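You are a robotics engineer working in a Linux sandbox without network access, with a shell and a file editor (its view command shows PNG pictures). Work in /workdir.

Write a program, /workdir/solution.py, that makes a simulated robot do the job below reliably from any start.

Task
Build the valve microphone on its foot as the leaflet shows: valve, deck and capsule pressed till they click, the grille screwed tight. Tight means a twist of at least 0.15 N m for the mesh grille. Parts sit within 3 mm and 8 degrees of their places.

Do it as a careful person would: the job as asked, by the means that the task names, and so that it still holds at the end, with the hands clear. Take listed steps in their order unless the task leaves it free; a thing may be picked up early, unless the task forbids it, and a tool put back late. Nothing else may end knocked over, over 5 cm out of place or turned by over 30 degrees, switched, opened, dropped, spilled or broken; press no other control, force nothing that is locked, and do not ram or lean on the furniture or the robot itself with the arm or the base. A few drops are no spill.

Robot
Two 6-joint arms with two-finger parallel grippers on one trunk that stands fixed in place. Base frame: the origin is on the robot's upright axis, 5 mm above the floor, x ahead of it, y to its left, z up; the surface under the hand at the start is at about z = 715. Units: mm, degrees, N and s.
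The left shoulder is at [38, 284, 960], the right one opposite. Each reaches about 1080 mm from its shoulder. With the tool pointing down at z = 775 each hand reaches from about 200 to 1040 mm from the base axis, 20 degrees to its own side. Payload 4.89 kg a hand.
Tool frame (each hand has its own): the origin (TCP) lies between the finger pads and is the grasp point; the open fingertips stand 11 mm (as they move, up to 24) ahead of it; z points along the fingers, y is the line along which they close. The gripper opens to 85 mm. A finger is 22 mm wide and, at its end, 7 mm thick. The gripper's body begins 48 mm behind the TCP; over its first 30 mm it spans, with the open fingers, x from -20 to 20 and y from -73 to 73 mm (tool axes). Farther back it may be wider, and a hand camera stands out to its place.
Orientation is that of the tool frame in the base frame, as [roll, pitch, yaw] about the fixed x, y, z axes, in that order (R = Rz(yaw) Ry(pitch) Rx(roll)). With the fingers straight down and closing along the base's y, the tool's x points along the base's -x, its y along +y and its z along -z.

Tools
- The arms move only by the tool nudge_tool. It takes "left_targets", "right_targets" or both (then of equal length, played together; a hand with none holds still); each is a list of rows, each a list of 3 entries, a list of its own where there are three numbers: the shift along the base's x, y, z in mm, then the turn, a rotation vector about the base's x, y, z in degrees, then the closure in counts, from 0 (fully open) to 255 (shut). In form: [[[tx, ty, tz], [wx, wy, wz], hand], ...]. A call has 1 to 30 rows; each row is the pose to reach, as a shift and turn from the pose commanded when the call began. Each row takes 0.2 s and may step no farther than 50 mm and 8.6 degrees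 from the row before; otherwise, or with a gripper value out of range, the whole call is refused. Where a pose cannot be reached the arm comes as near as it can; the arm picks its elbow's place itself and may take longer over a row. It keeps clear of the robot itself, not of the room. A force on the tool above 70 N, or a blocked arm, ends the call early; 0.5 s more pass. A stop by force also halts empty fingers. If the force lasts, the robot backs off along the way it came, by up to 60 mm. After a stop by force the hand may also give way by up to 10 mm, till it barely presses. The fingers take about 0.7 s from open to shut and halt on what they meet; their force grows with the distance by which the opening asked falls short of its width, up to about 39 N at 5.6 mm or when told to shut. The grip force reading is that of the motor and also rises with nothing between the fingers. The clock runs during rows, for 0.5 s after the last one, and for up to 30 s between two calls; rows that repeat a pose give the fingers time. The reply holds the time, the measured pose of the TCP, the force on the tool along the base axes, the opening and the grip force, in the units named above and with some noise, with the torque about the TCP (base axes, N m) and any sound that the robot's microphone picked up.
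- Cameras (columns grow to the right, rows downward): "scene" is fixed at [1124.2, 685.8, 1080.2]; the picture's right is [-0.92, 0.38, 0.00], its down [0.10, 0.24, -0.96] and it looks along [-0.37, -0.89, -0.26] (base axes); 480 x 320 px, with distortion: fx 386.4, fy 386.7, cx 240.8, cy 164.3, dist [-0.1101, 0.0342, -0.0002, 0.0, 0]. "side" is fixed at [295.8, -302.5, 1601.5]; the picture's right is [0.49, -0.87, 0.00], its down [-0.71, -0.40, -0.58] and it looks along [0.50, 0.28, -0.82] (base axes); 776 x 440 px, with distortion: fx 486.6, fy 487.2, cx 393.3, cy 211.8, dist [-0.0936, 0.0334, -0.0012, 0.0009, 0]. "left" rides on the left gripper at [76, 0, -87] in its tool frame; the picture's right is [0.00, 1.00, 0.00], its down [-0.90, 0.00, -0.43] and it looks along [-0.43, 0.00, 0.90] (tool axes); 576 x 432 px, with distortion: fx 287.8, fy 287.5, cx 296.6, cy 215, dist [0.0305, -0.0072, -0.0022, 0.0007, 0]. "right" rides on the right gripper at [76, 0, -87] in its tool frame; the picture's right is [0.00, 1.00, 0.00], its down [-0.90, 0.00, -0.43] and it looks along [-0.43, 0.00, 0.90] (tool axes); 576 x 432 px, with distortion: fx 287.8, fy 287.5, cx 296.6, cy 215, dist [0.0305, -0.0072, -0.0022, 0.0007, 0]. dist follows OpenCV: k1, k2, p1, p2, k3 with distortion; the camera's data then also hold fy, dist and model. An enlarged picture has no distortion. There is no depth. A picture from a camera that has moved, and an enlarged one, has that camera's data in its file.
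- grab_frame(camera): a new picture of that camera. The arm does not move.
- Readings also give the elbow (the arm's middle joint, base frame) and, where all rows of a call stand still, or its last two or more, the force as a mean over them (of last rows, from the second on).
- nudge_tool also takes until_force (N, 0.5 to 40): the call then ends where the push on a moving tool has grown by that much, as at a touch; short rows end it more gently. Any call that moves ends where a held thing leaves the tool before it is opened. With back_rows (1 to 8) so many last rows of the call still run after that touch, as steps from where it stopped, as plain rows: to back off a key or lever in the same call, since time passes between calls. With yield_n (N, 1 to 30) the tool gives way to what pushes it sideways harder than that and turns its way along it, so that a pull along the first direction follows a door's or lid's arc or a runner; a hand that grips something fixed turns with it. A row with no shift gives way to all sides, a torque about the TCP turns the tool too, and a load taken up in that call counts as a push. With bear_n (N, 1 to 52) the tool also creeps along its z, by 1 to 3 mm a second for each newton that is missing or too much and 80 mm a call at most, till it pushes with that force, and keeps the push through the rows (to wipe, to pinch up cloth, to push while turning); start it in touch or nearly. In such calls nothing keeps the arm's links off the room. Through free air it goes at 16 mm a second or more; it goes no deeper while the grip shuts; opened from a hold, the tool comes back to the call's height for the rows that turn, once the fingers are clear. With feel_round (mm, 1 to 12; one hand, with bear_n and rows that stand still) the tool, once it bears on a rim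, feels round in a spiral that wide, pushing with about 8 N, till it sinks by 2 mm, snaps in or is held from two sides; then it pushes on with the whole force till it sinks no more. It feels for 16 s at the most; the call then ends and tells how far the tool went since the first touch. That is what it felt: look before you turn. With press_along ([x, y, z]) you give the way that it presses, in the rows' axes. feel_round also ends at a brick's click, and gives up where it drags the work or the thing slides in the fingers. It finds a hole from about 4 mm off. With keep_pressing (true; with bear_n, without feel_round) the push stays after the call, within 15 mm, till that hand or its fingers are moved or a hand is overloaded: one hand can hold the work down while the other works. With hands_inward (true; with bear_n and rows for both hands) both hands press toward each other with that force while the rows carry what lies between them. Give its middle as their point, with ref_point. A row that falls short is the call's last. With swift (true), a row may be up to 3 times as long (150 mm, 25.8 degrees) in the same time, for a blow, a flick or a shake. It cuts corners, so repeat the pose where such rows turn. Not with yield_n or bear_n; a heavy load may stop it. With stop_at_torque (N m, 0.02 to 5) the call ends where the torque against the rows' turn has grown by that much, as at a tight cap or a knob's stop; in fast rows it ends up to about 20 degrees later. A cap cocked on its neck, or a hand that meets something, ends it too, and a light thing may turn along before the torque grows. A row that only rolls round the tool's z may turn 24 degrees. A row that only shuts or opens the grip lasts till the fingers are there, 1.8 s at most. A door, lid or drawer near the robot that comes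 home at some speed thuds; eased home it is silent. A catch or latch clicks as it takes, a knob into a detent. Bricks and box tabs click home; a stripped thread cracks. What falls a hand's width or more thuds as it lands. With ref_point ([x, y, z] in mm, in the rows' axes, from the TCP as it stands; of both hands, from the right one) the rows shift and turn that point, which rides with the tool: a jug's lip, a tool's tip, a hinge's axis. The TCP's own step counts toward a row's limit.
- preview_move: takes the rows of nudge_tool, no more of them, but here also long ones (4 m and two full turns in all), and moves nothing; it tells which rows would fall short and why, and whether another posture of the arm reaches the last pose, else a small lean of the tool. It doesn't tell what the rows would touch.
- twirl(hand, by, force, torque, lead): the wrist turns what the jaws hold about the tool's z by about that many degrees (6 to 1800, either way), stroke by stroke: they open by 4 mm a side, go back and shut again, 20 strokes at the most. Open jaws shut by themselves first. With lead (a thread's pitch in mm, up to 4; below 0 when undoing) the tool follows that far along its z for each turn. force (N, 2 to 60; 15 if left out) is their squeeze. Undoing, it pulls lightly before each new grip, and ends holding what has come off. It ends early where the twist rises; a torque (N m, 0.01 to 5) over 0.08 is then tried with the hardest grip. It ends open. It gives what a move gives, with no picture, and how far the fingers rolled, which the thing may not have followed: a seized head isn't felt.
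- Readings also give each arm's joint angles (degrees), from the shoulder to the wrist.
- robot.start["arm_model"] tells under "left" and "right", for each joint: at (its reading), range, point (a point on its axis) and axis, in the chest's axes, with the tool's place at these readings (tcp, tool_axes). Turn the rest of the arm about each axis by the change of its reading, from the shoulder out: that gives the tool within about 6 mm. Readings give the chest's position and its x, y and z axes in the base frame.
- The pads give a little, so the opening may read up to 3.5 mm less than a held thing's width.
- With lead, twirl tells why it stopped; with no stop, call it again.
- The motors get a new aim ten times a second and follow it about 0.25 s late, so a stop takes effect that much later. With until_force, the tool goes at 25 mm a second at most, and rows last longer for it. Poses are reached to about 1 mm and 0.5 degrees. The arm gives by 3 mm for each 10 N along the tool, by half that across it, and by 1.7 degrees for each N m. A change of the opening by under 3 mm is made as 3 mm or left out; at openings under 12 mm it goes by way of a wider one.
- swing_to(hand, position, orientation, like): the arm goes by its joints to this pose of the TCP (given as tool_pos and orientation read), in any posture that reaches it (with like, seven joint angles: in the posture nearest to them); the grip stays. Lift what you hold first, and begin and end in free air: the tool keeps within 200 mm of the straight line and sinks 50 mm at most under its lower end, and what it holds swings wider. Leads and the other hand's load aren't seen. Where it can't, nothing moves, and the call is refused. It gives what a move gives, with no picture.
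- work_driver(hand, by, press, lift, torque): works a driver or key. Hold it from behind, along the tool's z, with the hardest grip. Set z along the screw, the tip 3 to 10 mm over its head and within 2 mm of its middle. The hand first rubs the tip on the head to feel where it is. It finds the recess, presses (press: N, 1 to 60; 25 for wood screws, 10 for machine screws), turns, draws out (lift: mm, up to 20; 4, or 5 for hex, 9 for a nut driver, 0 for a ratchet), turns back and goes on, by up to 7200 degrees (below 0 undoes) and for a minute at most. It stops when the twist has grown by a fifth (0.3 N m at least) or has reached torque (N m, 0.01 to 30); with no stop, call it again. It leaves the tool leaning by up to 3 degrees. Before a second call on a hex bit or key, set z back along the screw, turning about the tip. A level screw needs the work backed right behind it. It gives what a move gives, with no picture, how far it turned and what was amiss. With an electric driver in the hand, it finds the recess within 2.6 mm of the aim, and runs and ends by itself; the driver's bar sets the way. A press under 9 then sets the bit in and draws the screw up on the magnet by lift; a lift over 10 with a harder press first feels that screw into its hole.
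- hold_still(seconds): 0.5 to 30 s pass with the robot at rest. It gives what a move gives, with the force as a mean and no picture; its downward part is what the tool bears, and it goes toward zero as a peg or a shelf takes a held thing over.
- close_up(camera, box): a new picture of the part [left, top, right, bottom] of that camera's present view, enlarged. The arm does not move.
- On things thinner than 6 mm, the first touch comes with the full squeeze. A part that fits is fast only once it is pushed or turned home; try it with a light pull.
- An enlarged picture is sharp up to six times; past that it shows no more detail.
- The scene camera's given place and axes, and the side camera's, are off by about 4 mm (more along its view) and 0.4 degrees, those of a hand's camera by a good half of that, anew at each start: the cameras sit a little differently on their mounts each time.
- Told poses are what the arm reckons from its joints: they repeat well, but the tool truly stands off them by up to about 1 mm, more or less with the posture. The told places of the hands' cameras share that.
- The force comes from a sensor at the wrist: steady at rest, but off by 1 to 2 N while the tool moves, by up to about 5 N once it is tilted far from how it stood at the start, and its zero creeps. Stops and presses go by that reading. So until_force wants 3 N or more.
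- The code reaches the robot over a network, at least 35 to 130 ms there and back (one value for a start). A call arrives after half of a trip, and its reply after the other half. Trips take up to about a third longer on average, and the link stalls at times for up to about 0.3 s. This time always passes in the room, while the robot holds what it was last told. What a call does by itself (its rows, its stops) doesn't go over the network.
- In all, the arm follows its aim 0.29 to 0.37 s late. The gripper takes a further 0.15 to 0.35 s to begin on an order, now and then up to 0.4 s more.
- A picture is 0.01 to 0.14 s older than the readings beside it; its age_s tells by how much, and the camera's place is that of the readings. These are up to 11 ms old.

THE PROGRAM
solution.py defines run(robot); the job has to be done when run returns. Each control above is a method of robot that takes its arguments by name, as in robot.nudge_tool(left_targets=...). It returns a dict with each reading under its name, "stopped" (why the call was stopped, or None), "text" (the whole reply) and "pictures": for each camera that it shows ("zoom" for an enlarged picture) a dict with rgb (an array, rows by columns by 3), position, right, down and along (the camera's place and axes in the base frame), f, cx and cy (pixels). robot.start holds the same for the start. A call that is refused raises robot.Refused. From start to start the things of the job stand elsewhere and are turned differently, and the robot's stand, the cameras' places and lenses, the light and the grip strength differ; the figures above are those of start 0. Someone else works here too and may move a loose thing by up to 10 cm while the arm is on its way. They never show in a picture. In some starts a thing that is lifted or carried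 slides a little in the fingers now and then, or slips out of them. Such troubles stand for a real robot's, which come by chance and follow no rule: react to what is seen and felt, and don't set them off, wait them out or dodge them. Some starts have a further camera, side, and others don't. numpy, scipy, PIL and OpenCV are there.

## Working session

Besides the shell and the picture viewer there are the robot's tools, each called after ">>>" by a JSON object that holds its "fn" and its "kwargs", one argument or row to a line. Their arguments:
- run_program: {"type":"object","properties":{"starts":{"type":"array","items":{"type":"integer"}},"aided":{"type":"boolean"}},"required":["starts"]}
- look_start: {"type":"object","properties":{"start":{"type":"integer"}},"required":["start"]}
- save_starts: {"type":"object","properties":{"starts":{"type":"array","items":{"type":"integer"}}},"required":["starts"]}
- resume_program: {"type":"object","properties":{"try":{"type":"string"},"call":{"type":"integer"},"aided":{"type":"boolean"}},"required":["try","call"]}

Start 0 reads:
time: 0.0
left_tool_pos: [613.3, 195.2, 1023.3]
left_orientation: [-180.0, 0.0, -180.0]
left_contact_force: [0.0, 0.0, 0.0]
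left_wrist_torque: [0.0, 0.0, 0.0]
left_width: 85.0
left_finger_force: 0.1
left_joint angles: [9.1, 14.2, 0.0, 91.6, 105.8, 90.0, 9.2]
left_elbow: [161.9, 395.9, 1371.9]
right_tool_pos: [663.5, -403.7, 1039.9]
right_orientation: [180.0, 0.1, 179.8]
right_contact_force: [0.0, 0.0, 0.0]
right_wrist_torque: [0.0, 0.0, 0.0]
right_width: 85.0
right_finger_force: 0.1
right_joint angles: [-11.3, 14.6, 0.0, 88.6, 103.3, 90.0, -11.2]
right_elbow: [165.9, -433.8, 1370.9]
chest position: [0.0, 0.0, 960.0]
chest axes: [[1.0, -0.0002, 0.0], [0.0002, 1.0, 0.0], [0.0, 0.0, 1.0]]
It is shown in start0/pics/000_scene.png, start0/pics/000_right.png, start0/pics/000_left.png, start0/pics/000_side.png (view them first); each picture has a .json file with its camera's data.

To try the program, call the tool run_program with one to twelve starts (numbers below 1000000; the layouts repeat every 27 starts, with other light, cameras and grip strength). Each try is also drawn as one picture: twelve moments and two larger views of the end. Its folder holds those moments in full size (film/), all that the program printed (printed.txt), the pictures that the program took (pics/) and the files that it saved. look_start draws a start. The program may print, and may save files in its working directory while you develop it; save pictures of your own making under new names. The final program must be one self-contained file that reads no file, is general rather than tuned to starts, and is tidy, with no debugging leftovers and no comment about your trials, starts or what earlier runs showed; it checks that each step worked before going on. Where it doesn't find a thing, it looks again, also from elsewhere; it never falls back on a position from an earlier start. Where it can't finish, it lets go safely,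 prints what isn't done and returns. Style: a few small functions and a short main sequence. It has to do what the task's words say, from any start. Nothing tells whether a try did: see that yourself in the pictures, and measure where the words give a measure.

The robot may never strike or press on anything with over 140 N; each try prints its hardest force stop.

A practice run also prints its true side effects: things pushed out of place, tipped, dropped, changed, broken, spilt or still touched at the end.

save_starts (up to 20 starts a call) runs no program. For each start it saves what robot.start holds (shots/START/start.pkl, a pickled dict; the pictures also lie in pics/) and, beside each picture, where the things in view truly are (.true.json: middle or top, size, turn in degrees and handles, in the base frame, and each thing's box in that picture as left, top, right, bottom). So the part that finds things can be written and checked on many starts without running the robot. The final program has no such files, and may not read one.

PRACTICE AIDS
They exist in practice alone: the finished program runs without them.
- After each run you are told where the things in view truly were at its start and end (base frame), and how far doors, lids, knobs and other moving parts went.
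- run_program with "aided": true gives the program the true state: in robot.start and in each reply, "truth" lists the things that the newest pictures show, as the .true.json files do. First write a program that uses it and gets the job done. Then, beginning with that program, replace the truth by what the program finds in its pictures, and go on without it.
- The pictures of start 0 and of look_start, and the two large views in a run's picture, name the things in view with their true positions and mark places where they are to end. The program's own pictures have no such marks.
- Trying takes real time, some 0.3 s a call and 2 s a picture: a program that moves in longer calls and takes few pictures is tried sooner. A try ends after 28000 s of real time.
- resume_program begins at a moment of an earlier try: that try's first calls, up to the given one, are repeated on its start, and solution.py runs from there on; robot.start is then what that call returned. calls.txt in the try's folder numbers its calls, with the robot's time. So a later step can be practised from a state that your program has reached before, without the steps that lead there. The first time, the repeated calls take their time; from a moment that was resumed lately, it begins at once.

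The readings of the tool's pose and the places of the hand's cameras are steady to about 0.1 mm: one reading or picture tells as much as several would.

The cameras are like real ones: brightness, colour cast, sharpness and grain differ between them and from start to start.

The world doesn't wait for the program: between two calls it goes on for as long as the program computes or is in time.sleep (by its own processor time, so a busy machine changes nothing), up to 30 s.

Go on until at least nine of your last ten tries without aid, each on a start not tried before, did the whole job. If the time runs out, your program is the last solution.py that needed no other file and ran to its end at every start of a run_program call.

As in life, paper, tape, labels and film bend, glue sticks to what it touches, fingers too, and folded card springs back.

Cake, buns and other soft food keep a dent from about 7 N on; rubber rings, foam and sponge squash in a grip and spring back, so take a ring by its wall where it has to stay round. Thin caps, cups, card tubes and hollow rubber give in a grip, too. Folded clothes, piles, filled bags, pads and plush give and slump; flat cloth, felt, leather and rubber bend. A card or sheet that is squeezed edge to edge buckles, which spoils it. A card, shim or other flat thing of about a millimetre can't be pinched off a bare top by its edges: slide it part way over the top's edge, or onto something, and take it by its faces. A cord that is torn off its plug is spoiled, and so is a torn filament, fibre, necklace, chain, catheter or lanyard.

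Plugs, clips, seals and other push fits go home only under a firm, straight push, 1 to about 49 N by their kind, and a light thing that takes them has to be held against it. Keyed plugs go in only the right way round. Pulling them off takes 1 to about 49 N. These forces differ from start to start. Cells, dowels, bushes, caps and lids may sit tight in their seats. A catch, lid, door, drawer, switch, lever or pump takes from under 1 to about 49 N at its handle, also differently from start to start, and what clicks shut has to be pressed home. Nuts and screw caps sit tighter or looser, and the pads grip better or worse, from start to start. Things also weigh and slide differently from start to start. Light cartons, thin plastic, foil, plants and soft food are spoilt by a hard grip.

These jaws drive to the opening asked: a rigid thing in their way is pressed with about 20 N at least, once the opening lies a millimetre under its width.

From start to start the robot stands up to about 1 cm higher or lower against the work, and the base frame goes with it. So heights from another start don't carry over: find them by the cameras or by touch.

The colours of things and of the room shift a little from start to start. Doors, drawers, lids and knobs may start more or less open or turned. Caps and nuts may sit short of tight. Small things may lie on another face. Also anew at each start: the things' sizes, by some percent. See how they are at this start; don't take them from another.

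```bash
cd /workdir && ls -laR . | head -50 && cat start0/pics/*.json
```

```text
.:
total 16
drwxr-xr-x  4 agent agent 4096 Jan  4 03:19 .
drwxr-xr-x 22 root  root  4096 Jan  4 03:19 ..
drwxr-xr-x  2 agent agent 4096 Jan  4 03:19 pics
drwxr-xr-x  3 agent agent 4096 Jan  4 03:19 start0

./pics:
total 8
drwxr-xr-x 2 agent agent 4096 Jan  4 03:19 .
drwxr-xr-x 4 agent agent 4096 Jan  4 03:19 ..

./start0:
total 12
drwxr-xr-x 3 agent agent 4096 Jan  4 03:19 .
drwxr-xr-x 4 agent agent 4096 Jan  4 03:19 ..
drwxr-xr-x 2 agent agent 4096 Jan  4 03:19 pics

./start0/pics:
total 1528
drwxr-xr-x 2 agent agent   4096 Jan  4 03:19 .
drwxr-xr-x 3 agent agent   4096 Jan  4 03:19 ..
-rw-r--r-- 1 agent agent    270 Jan  1  1970 000_left.json
-rw-r--r-- 1 agent agent 360695 Jan  1  1970 000_left.png
-rw-r--r-- 1 agent agent    274 Jan  1  1970 000_right.json
-rw-r--r-- 1 agent agent 377914 Jan  1  1970 000_right.png
-rw-r--r-- 1 agent agent    272 Jan  1  1970 000_scene.json
-rw-r--r-- 1 agent agent 280173 Jan  1  1970 000_scene.png
-rw-r--r-- 1 agent agent    276 Jan  1  1970 000_side.json
-rw-r--r-- 1 agent agent 509775 Jan  1  1970 000_side.png
{"position": [539.2, 194.0, 1109.9], "right": [-0.0009, 1.0, -0.0005], "down": [0.9022, 0.001, 0.4314], "along": [0.4314, -0.0, -0.9022], "f": 287.8, "cx": 296.6, "cy": 215.0, "fy": 287.5, "dist": [0.0305, -0.0072, -0.0022, 0.0007, 0], "model": "radial", "age_s": 0.044}{"position": [586.9, -402.5, 1127.0], "right": [0.0027, 1.0, 0.0008], "down": [0.9022, -0.0028, 0.4315], "along": [0.4315, -0.0004, -0.9022], "f": 287.8, "cx": 296.6, "cy": 215.0, "fy": 287.5, "dist": [0.0305, -0.0072, -0.0022, 0.0007, 0], "model": "radial", "age_s": 0.018}{"position": [1124.2, 685.8, 1080.2], "right": [-0.9236, 0.3833, 0.0], "down": [0.1005, 0.2421, -0.965], "along":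 [-0.3699, -0.8913, -0.2622], "f": 386.4, "cx": 240.8, "cy": 164.3, "fy": 386.7, "dist": [-0.1101, 0.0342, -0.0002, 0.0, 0], "model": "radial", "age_s": 0.083}{"position": [295.8, -302.5, 1601.5], "right": [0.4924, -0.8704, 0.0], "down": [-0.7118, -0.4027, -0.5755], "along": [0.5009, 0.2834, -0.8178], "f": 486.6, "cx": 393.3, "cy": 211.8, "fy": 487.2, "dist": [-0.0936, 0.0334, -0.0012, 0.0009, 0], "model": "radial", "age_s": 0.069}
```

View /workdir/start0/pics/000_scene.png

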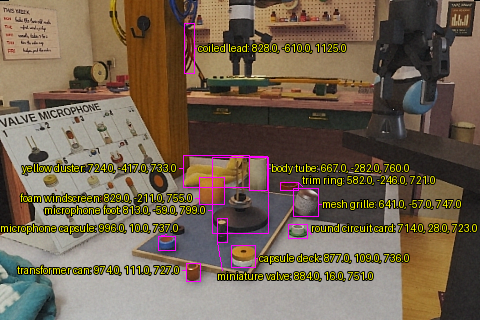

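View /workdir/start0/pics/000_right.png

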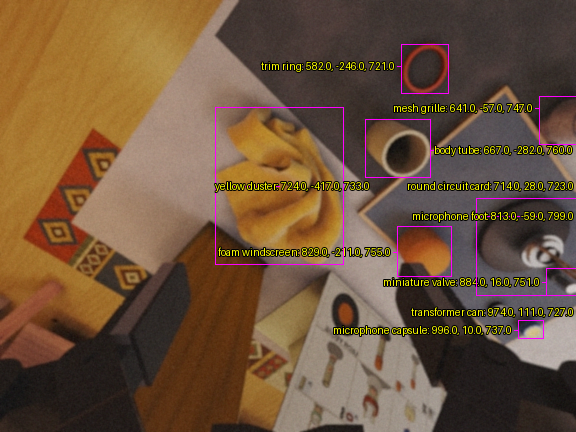

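View /workdir/start0/pics/000_left.png

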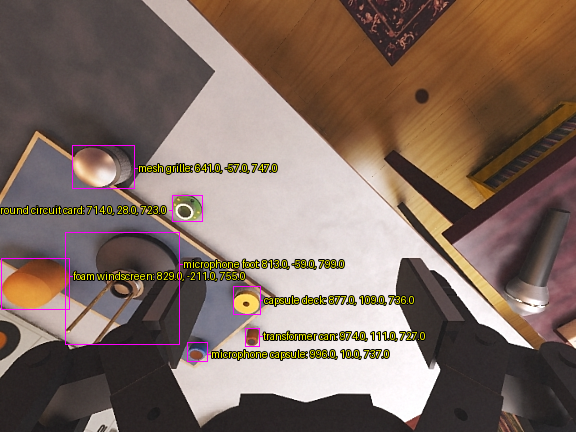

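View /workdir/start0/pics/000_side.png

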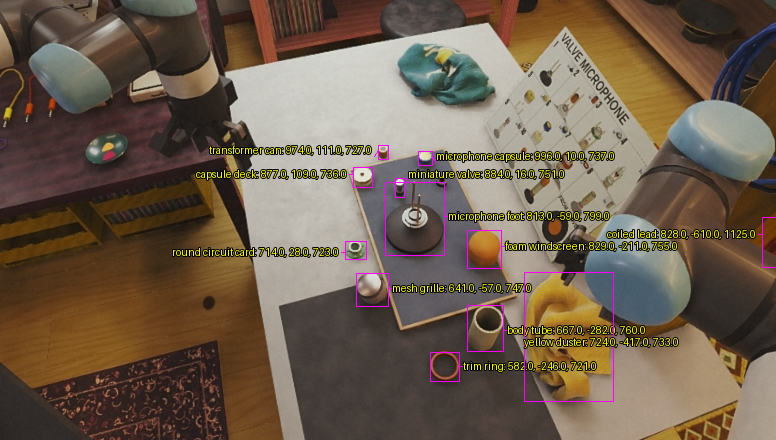

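>>> {"fn": "save_starts", "kwargs": {
  "starts": [0,1,2,3,4,5,6,7,8,9,10,11,12,13,14,15,16,17,18,19]
}}

```text
shots/0: start.pkl, pics/000_scene.true.json, pics/000_right.true.json, pics/000_left.true.json, pics/000_side.true.json
shots/1: start.pkl, pics/000_scene.true.json, pics/000_right.true.json, pics/000_left.true.json, pics/000_side.true.json
shots/2: start.pkl, pics/000_scene.true.json, pics/000_right.true.json, pics/000_left.true.json, pics/000_side.true.json
shots/3: start.pkl, pics/000_scene.true.json, pics/000_right.true.json, pics/000_left.true.json, pics/000_side.true.json
shots/4: start.pkl, pics/000_scene.true.json, pics/000_right.true.json, pics/000_left.true.json, pics/000_side.true.json
shots/5: start.pkl, pics/000_scene.true.json, pics/000_right.true.json, pics/000_left.true.json, pics/000_side.true.json
shots/6: start.pkl, pics/000_scene.true.json, pics/000_right.true.json, pics/000_left.true.json, pics/000_side.true.json
shots/7: start.pkl, pics/000_scene.true.json, pics/000_right.true.json, pics/000_left.true.json, pics/000_side.true.json
shots/8: start.pkl, pics/000_scene.true.json, pics/000_right.true.json, pics/000_left.true.json, pics/000_side.true.json
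shots/9: start.pkl, pics/000_scene.true.json, pics/000_right.true.json, pics/000_left.true.json, pics/000_side.true.json
shots/10: start.pkl, pics/000_scene.true.json, pics/000_right.true.json, pics/000_left.true.json, pics/000_side.true.json
shots/11: start.pkl, pics/000_scene.true.json, pics/000_right.true.json, pics/000_left.true.json, pics/000_side.true.json
shots/12: start.pkl, pics/000_scene.true.json, pics/000_right.true.json, pics/000_left.true.json, pics/000_side.true.json
shots/13: start.pkl, pics/000_scene.true.json, pics/000_right.true.json, pics/000_left.true.json, pics/000_side.true.json
shots/14: start.pkl, pics/000_scene.true.json, pics/000_right.true.json, pics/000_left.true.json, pics/000_side.true.json
shots/15: start.pkl, pics/000_scene.true.json, pics/000_right.true.json, pics/000_left.true.json, pics/000_side.true.json
shots/16: start.pkl, pics/000_scene.true.json, pics/000_right.true.json, pics/000_left.true.json, pics/000_side.true.json
shots/17: start.pkl, pics/000_scene.true.json, pics/000_right.true.json, pics/000_left.true.json, pics/000_side.true.json
shots/18: start.pkl, pics/000_scene.true.json, pics/000_right.true.json, pics/000_left.true.json, pics/000_side.true.json
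shots/19: start.pkl, pics/000_scene.true.json, pics/000_right.true.json, pics/000_left.true.json, pics/000_side.true.json
```

```bash
cd /workdir && cat > solution.py <<'EOF'
import numpy as np
def run(robot):
    print({k:(v if k not in('pictures','truth','text') else '...') for k,v in robot.start.items()})
    print(robot.start.get('text'))
    print(robot.start.get('truth'))
    r=robot.close_up(camera='side',box=[470,20,680,260])
    print(r['text'])
    print({k:(v if k!='rgb' else v.shape) for k,v in r['pictures']['zoom'].items()})
    r=robot.close_up(camera='scene',box=[0,90,190,230])
    r=robot.close_up(camera='scene',box=[150,140,330,290])
    r=robot.close_up(camera='side',box=[330,130,510,320])
    r=robot.close_up(camera='left',box=[50,130,280,380])
EOF
nproc; free -g; python3 -c "import cv2,scipy,numpy;print(cv2.__version__,scipy.__version__,numpy.__version__)"; pip list 2>/dev/null
```

```text
2
               total        used        free      shared  buff/cache   available
Mem:               3           0           3           0           0           3
Swap:              0           0           0
4.12.0 1.16.1 2.3.5
```

>>> {"fn": "run_program", "kwargs": {
  "starts": [0],
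  "aided": true
}}

```text
start 0: the program ran to its end; ended at 0 s after 5 calls; force stops 0; side effects: none; picture: runs/002_start0/film.png
truly, at the start (base frame, mm): transformer can middle [974.0, 111.0, 727.0], turned -136.0 degrees; round circuit card middle [714.0, 28.0, 723.0], turned -38.0 degrees; trim ring middle [582.0, -246.0, 721.0], turned 54.0 degrees; body tube middle [667.0, -282.0, 760.0], turned 162.0 degrees; foam windscreen middle [829.0, -211.0, 755.0], turned -53.0 degrees; miniature valve middle [884.0, 16.0, 751.0], turned -134.0 degrees; capsule deck middle [877.0, 109.0, 736.0], turned 45.0 degrees; microphone capsule middle [996.0, 10.0, 737.0], turned 98.0 degrees; mesh grille middle [641.0, -57.0, 747.0], turned 158.0 degrees; coiled lead middle [828.0, -610.0, 1125.0], turned -44.0 degrees; yellow duster middle [724.0, -417.0, 733.0], its own corners [[660.0, -485.0, 716.0], [721.0, -399.0, 716.0], [838.0, -393.0, 716.0], [715.0, -520.0, 716.0]], 30% lying open; microphone foot middle [813.0, -59.0, 799.0], turned -134.0 degrees
truly, at the end (base frame, mm): transformer can middle [974.0, 111.0, 727.0], turned -136.0 degrees; round circuit card middle [714.0, 28.0, 723.0], turned -38.0 degrees; trim ring middle [582.0, -246.0, 721.0], turned 54.0 degrees; body tube middle [667.0, -282.0, 760.0], turned 162.0 degrees; foam windscreen middle [829.0, -211.0, 755.0], turned -53.0 degrees; miniature valve middle [884.0, 16.0, 751.0], turned -134.0 degrees; capsule deck middle [877.0, 109.0, 736.0], turned 45.0 degrees; microphone capsule middle [996.0, 10.0, 737.0], turned 98.0 degrees; mesh grille middle [641.0, -57.0, 747.0], turned 158.0 degrees; coiled lead middle [828.0, -610.0, 1125.0], turned -44.0 degrees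; yellow duster middle [724.0, -417.0, 733.0], its own corners [[660.0, -485.0, 716.0], [721.0, -399.0, 716.0], [838.0, -393.0, 716.0], [715.0, -520.0, 716.0]], 30% lying open; microphone foot middle [813.0, -59.0, 799.0], turned -134.0 degrees
, 0.0]
right_wrist_torque: [0.0, 0.0, 0.0]
right_width: 85.0
right_finger_force: 0.1
right_joint angles: [-11.3, 14.6, 0.0, 88.6, 103.3, 90.0, -11.2]
right_elbow: [165.9, -433.8, 1370.9]
chest position: [0.0, 0.0, 960.0]
chest axes: [[1.0, -0.0002, 0.0], [0.0002, 1.0, 0.0], [0.0, 0.0, 1.0]]
[{'name': 'transformer can', 'centre': [974.0, 111.0, 727.0], 'size': [23.0, 23.0, 24.0], 'yaw': -136.0, 'tilt': 0, 'foot_top_z': [715.0, 739.0]}, {'name': 'round circuit card', 'centre': [714.0, 28.0, 723.0], 'size': [43.0, 43.0, 15.0], 'yaw': -38.0, 'tilt': 0, 'foot_top_z': [715.0, 730.0]}, {'name': 'trim ring', 'centre': [582.0, -246.0, 721.0], 'size': [52.0, 52.0, 11.0], 'yaw': 54.0, 'tilt': 0, 'foot_top_z': [715.0, 726.0]}, {'name': 'body tube', 'centre': [667.0, -282.0, 760.0], 'size': [52.0, 52.0, 90.0], 'yaw': 162.0, 'tilt': 0, 'foot_top_z': [715.0, 805.0]}, {'name': 'foam windscreen', 'centre': [829.0, -211.0, 755.0], 'size': [63.0, 63.0, 56.0], 'yaw': -53.0, 'tilt': 0, 'foot_top_z': [727.0, 783.0]}, {'name': 'miniature valve', 'centre': [884.0, 16.0, 751.0], 'size': [19.0, 19.0, 48.0], 'yaw': -134.0, 'tilt': 0, 'foot_top_z': [727.0, 775.0]}, {'name': 'capsule deck', 'centre': [877.0, 109.0, 736.0], 'size': [43.0, 43.0, 19.0], 'yaw': 45.0, 'tilt': 0, 'foot_top_z': [727.0, 746.0]}, {'name': 'microphone capsule', 'centre': [996.0, 10.0, 737.0], 'size': [32.0, 32.0, 21.0], 'yaw': 98.0, 'tilt': 0, 'foot_top_z': [727.0, 748.0]}, {'name': 'mesh grille', 'centre': [641.0, -57.0, 747.0], 'size': [52.0, 52.0, 54.0], 'yaw': 158.0, 'tilt': 14, 'foot_top_z':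 [714.0, 781.0]}, {'name': 'coiled lead', 'centre': [828.0, -610.0, 1125.0], 'size': [165.0, 197.0, 25.0], 'yaw': -44.0, 'tilt': 90, 'foot_top_z': [1027.0, 1224.0]}, {'name': 'yellow duster', 'centre': [724.0, -417.0, 733.0], 'corners': [[626.0, -439.0, 717.0], [715.0, -520.0, 716.0], [864.0, -372.0, 729.0], [790.0, -334.0, 730.0]], 'top_z': 780.0, 'own_corners': [[660.0, -485.0, 716.0], [721.0, -399.0, 716.0], [838.0, -393.0, 716.0], [715.0, -520.0, 716.0]], 'lies_open': 0.3}, {'name': 'microphone foot', 'centre': [813.0, -59.0, 799.0], 'size': [125.0, 125.0, 144.0], 'yaw': -134.0, 'tilt': 0, 'foot_top_z': [727.0, 871.0]}]
1.78 times; it has an f, cx and cy of its own
{'position': array([ 295.8, -302.5, 1601.5]), 'right': array([ 0.4924, -0.8704,  0.    ]), 'down': array([-0.7118, -0.4027, -0.5755]), 'along': array([ 0.5009,  0.2834, -0.8178]), 'f': 865.4, 'cx': 54.5, 'cy': 353.8, 'age_s': 0.073, 'rgb': (443, 776, 3)}
```

```bash
cd /workdir && ls -R runs/002_start0 | head -50; cat runs/002_start0/printed.txt | head -40 | cut -c1-3000; ls shots/0/pics; cat shots/0/pics/000_side.true.json
```

```text
runs/002_start0:
calls.txt
film
film.png
pics
printed.txt
solution.py

runs/002_start0/film:
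00_0s.png
01_0s.png
02_0s.png
03_0s.png
04_0s.png
05_0s.png
06_0s.png
07_0s.png
08_0s.png
09_0s.png
10_0s.png
11_0s.png

runs/002_start0/pics:
000_left.json
000_left.png
000_right.json
000_right.png
000_scene.json
000_scene.png
000_side.json
000_side.png
001_zoom.json
001_zoom.png
002_zoom.json
002_zoom.png
003_zoom.json
003_zoom.png
004_zoom.json
004_zoom.png
005_zoom.json
005_zoom.png
{'stopped': None, 'text': '...', 'time': 0.0, 'left_tool_pos': [613.3, 195.2, 1023.3], 'left_orientation': [-180.0, 0.0, -180.0], 'left_contact_force': [0.0, 0.0, 0.0], 'left_wrist_torque': [0.0, 0.0, 0.0], 'left_width': 85.0, 'left_finger_force': 0.1, 'left_joint angles': [9.1, 14.2, 0.0, 91.6, 105.8, 90.0, 9.2], 'left_elbow': [161.9, 395.9, 1371.9], 'right_tool_pos': [663.5, -403.7, 1039.9], 'right_orientation': [180.0, 0.1, 179.8], 'right_contact_force': [0.0, 0.0, 0.0], 'right_wrist_torque': [0.0, 0.0, 0.0], 'right_width': 85.0, 'right_finger_force': 0.1, 'right_joint angles': [-11.3, 14.6, 0.0, 88.6, 103.3, 90.0, -11.2], 'right_elbow': [165.9, -433.8, 1370.9], 'chest position': [0.0, 0.0, 960.0], 'chest axes': [[1.0, -0.0002, 0.0], [0.0002, 1.0, 0.0], [0.0, 0.0, 1.0]], 'truth': '...', 'pictures': '...', 'arm_model': {'left': {'at': [9.14, 14.23, 0.0, 91.57, 105.84, 89.99, 9.19], 'range': [[-170.0, 170.0], [-95.0, 112.0], [0.0, 0.0], [2.0, 164.0], [-66.0, 273.0], [-170.0, 170.0], [-175.0, 175.0]], 'point': [[60.0, 420.0, 0.0], [38.1, 283.7, 0.0], [38.1, 283.7, 0.0], [162.1, 396.5, 412.0], [534.5, 336.6, 305.2], [514.3, 211.2, 305.2], [613.1, 195.3, 205.3]], 'axis': [[0.0, 0.0, -1.0], [0.1589, 0.9873, 0.0], [0.0, 0.0, 0.0], [0.1589, 0.9873, 0.0], [-0.1589, -0.9873, 0.0], [0.9873, -0.1589, 0.0007], [-0.0007, 0.0004, 1.0]], 'slides': [False, False, False, False, False, False, False], 'tcp':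 [613.2, 195.2, 63.2], 'tool_axes': [[-1.0, -0.0008, -0.0007], [-0.0008, 1.0, -0.0004], [0.0007, -0.0004, -1.0]]}, 'right': {'at': [-11.29, 14.56, 0.0, 88.64, 103.27, 89.96, -11.15], 'range': [[-170.0, 170.0], [-95.0, 112.0], [0.0, 0.0], [2.0, 164.0], [-66.0, 273.0], [-170.0, 170.0], [-175.0, 175.0]], 'point': [[60.0, -420.0, 0.0], [87.0, -284.7, 0.0], [87.0, -284.7, 0.0], [166.1, -434.1, 411.4], [540.4, -508.8, 321.8], [565.3, -384.2, 321.8], [663.4, -403.8, 221.9]], 'axis': [[0.0, 0.0, 1.0], [0.1958, 0.9806, 0.0], [0.0, 0.0, 0.0], [0.1958, 0.9806, 0.0], [-0.1958, -0.9806, 0.0], [-0.9806, 0.1958, -0.0011], [0.0012, 0.0005, -1.0]], 'slides': [False, False, False, False, False, False, False], 'tcp': [663.6, -403.7, 79.9], 'tool_axes': [[-1.0, 0.0025, -0.0012], [0.0025, 1.0, 0.0005], [0.0012, 0.0005, -1.0]]}}}
time: 0.0
left_tool_pos: [613.3, 195.2, 1023.3]
left_orientation: [-180.0, 0.0, -180.0]
left_contact_force: [0.0, 0.0, 0.0]
left_wrist_torque: [0.0, 0.0, 0.0]
left_width: 85.0
left_finger_force: 0.1
left_joint angles: [9.1, 14.2, 0.0, 91.6, 105.8, 90.0, 9.2]
left_elbow: [161.9, 395.9, 1371.9]
right_tool_pos: [663.5, -403.7, 1039.9]
right_orientation: [180.0, 0.1, 179.8]
right_contact_force: [0.0, 0.0, 0.0]
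right_wrist_torque: [0.0, 0.0, 0.0]
right_width: 85.0
right_finger_force: 0.1
right_joint angles: [-11.3, 14.6, 0.0, 88.6, 103.3, 90.0, -11.2]
right_elbow: [165.9, -433.8, 1370.9]
chest position: [0.0, 0.0, 960.0]
chest axes: [[1.0, -0.0002, 0.0], [0.0002, 1.0, 0.0], [0.0, 0.0, 1.0]]
[{'name': 'transformer can', 'centre': [974.0, 111.0, 727.0], 'size': [23.0, 23.0, 24.0], 'yaw': -136.0, 'tilt': 0, 'foot_top_z': [715.0, 739.0]}, {'name': 'round circuit card', 'centre': [714.0, 28.0, 723.0], 'size': [43.0, 43.0, 15.0], 'yaw': -38.0, 'tilt': 0, 'foot_top_z': [715.0, 730.0]}, {'name': 'trim ring', 'centre': [582.0, -246.0, 721.0], 'size': [52.0, 52.0, 11.0], 'yaw': 54.0, 'tilt': 0, 'foot_top_z': [715.0, 726.0]}, {'name': 'body tube', 'centre': [667.0, -282.0, 760.0], 'size': [52.0, 52.0, 90.0], 'yaw': 162.0, 'tilt': 0, 'foot_top_z': [715.0, 805.0]}, {'name': 'foam windscreen', 'centre': [829.0, -211.0, 755.0], 'size': [63.0, 63.0, 56.0], 'yaw': -53.0, 'tilt': 0, 'foot_top_z': [727.0, 783.0]}, {'name': 'miniature valve', 'centre': [884.0, 16.0, 751.0], 'size': [19.0, 19.0, 48.0], 'yaw': -134.0, 'tilt': 0, 'foot_top_z': [727.0, 775.0]}, {'name': 'capsule deck', 'centre': [877.0, 109.0, 736.0], 'size': [43.0, 43.0, 19.0], 'yaw': 45.0, 'tilt': 0, 'foot_top_z': [727.0, 746.0]}, {'name': 'microphone capsule', 'centre': [996.0, 10.0, 737.0], 'size': [32.0, 32.0, 21.0], 'yaw': 98.0, 'tilt': 0, 'foot_top_z': [727.0, 748.0]}, {'name': 'mesh grille', 'centre': [641.0, -57.0, 747.0], 'size': [52.0, 52.0, 54.0], 'yaw': 158.0, 'tilt': 14, 'foot_top_z': [714.0, 781.0]}, {'name': 'coiled lead', 'centre': [828.0, -610.0, 1125.0], 'size': [165.0, 197.0, 25.0], 'yaw': -44.0, 'tilt': 90, 'foot_top_z': [1027.0, 1224.0]}, {'name': 'yellow duster', 'centre': [724.0, -417.0, 733.0], 'corners': [[626.0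, -439.0, 717.0], [715.0, -520.0, 716.0], [864.0, -372.0, 729.0], [790.0, -334.0, 730.0]], 'top_z': 780.0, 'own_corners': [[660.0, -485.0, 716.0], [721.0, -399.0, 716.0], [838.0, -393.0, 716.0], [715.0, -520.0, 716.0]], 'lies_open': 0.3}, {'name': 'microphone foot', 'centre': [813.0, -59.0, 799.0], 'size': [125.0, 125.0, 144.0], 'yaw': -134.0, 'tilt': 0, 'foot_top_z': [727.0, 871.0]}]
1.78 times; it has an f, cx and cy of its own
{'position': array([ 295.8, -302.5, 1601.5]), 'right': array([ 0.4924, -0.8704,  0.    ]), 'down': array([-0.7118, -0.4027, -0.5755]), 'along': array([ 0.5009,  0.2834, -0.8178]), 'f': 865.4, 'cx': 54.5, 'cy': 353.8, 'age_s': 0.073, 'rgb': (443, 776, 3)}
000_left.json
000_left.png
000_left.true.json
000_right.json
000_right.png
000_right.true.json
000_scene.json
000_scene.png
000_scene.true.json
000_side.json
000_side.png
000_side.true.json
{"time_s": 0.0, "things": [{"name": "transformer can", "centre": [974.0, 111.0, 727.0], "size": [23.0, 23.0, 24.0], "yaw": -136.0, "tilt": 0, "foot_top_z": [715.0, 739.0], "box": [378, 145, 388, 159]}, {"name": "round circuit card", "centre": [714.0, 28.0, 723.0], "size": [43.0, 43.0, 15.0], "yaw": -38.0, "tilt": 0, "foot_top_z": [715.0, 730.0], "box": [345, 241, 366, 259]}, {"name": "trim ring", "centre": [582.0, -246.0, 721.0], "size": [52.0, 52.0, 11.0], "yaw": 54.0, "tilt": 0, "foot_top_z": [715.0, 726.0], "box": [430, 352, 459, 381]}, {"name": "body tube", "centre": [667.0, -282.0, 760.0], "size": [52.0, 52.0, 90.0], "yaw": 162.0, "tilt": 0, "foot_top_z": [715.0, 805.0], "box": [467, 305, 503, 351]}, {"name": "foam windscreen", "centre": [829.0, -211.0, 755.0], "size": [63.0, 63.0, 56.0], "yaw": -53.0, "tilt": 0, "foot_top_z": [727.0, 783.0], "box": [467, 230, 501, 268]}, {"name": "miniature valve", "centre":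 [884.0, 16.0, 751.0], "size": [19.0, 19.0, 48.0], "yaw": -134.0, "tilt": 0, "foot_top_z": [727.0, 775.0], "box": [395, 178, 404, 197]}, {"name": "capsule deck", "centre": [877.0, 109.0, 736.0], "size": [43.0, 43.0, 19.0], "yaw": 45.0, "tilt": 0, "foot_top_z": [727.0, 746.0], "box": [353, 167, 372, 187]}, {"name": "microphone capsule", "centre": [996.0, 10.0, 737.0], "size": [32.0, 32.0, 21.0], "yaw": 98.0, "tilt": 0, "foot_top_z": [727.0, 748.0], "box": [418, 151, 432, 165]}, {"name": "mesh grille", "centre": [641.0, -57.0, 747.0], "size": [52.0, 52.0, 54.0], "yaw": 158.0, "tilt": 14, "foot_top_z": [714.0, 781.0], "box": [356, 273, 388, 306]}, {"name": "coiled lead", "centre": [828.0, -610.0, 1125.0], "size": [165.0, 197.0, 25.0], "yaw": -44.0, "tilt": 90, "foot_top_z": [1027.0, 1224.0], "box": [762, 217, 801, 267]}, {"name": "yellow duster", "centre": [724.0, -417.0, 733.0], "corners": [[626.0, -439.0, 717.0], [715.0, -520.0, 716.0], [864.0, -372.0, 729.0], [790.0, -334.0, 730.0]], "top_z": 780.0, "own_corners": [[660.0, -485.0, 716.0], [721.0, -399.0, 716.0], [838.0, -393.0, 716.0], [715.0, -520.0, 716.0]], "lies_open": 0.3, "box": [524, 272, 613, 401]}, {"name": "microphone foot", "centre": [813.0, -59.0, 799.0], "size": [125.0, 125.0, 144.0], "yaw": -134.0, "tilt": 0, "foot_top_z": [727.0, 871.0], "box": [385, 182, 444, 255]}]}
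```

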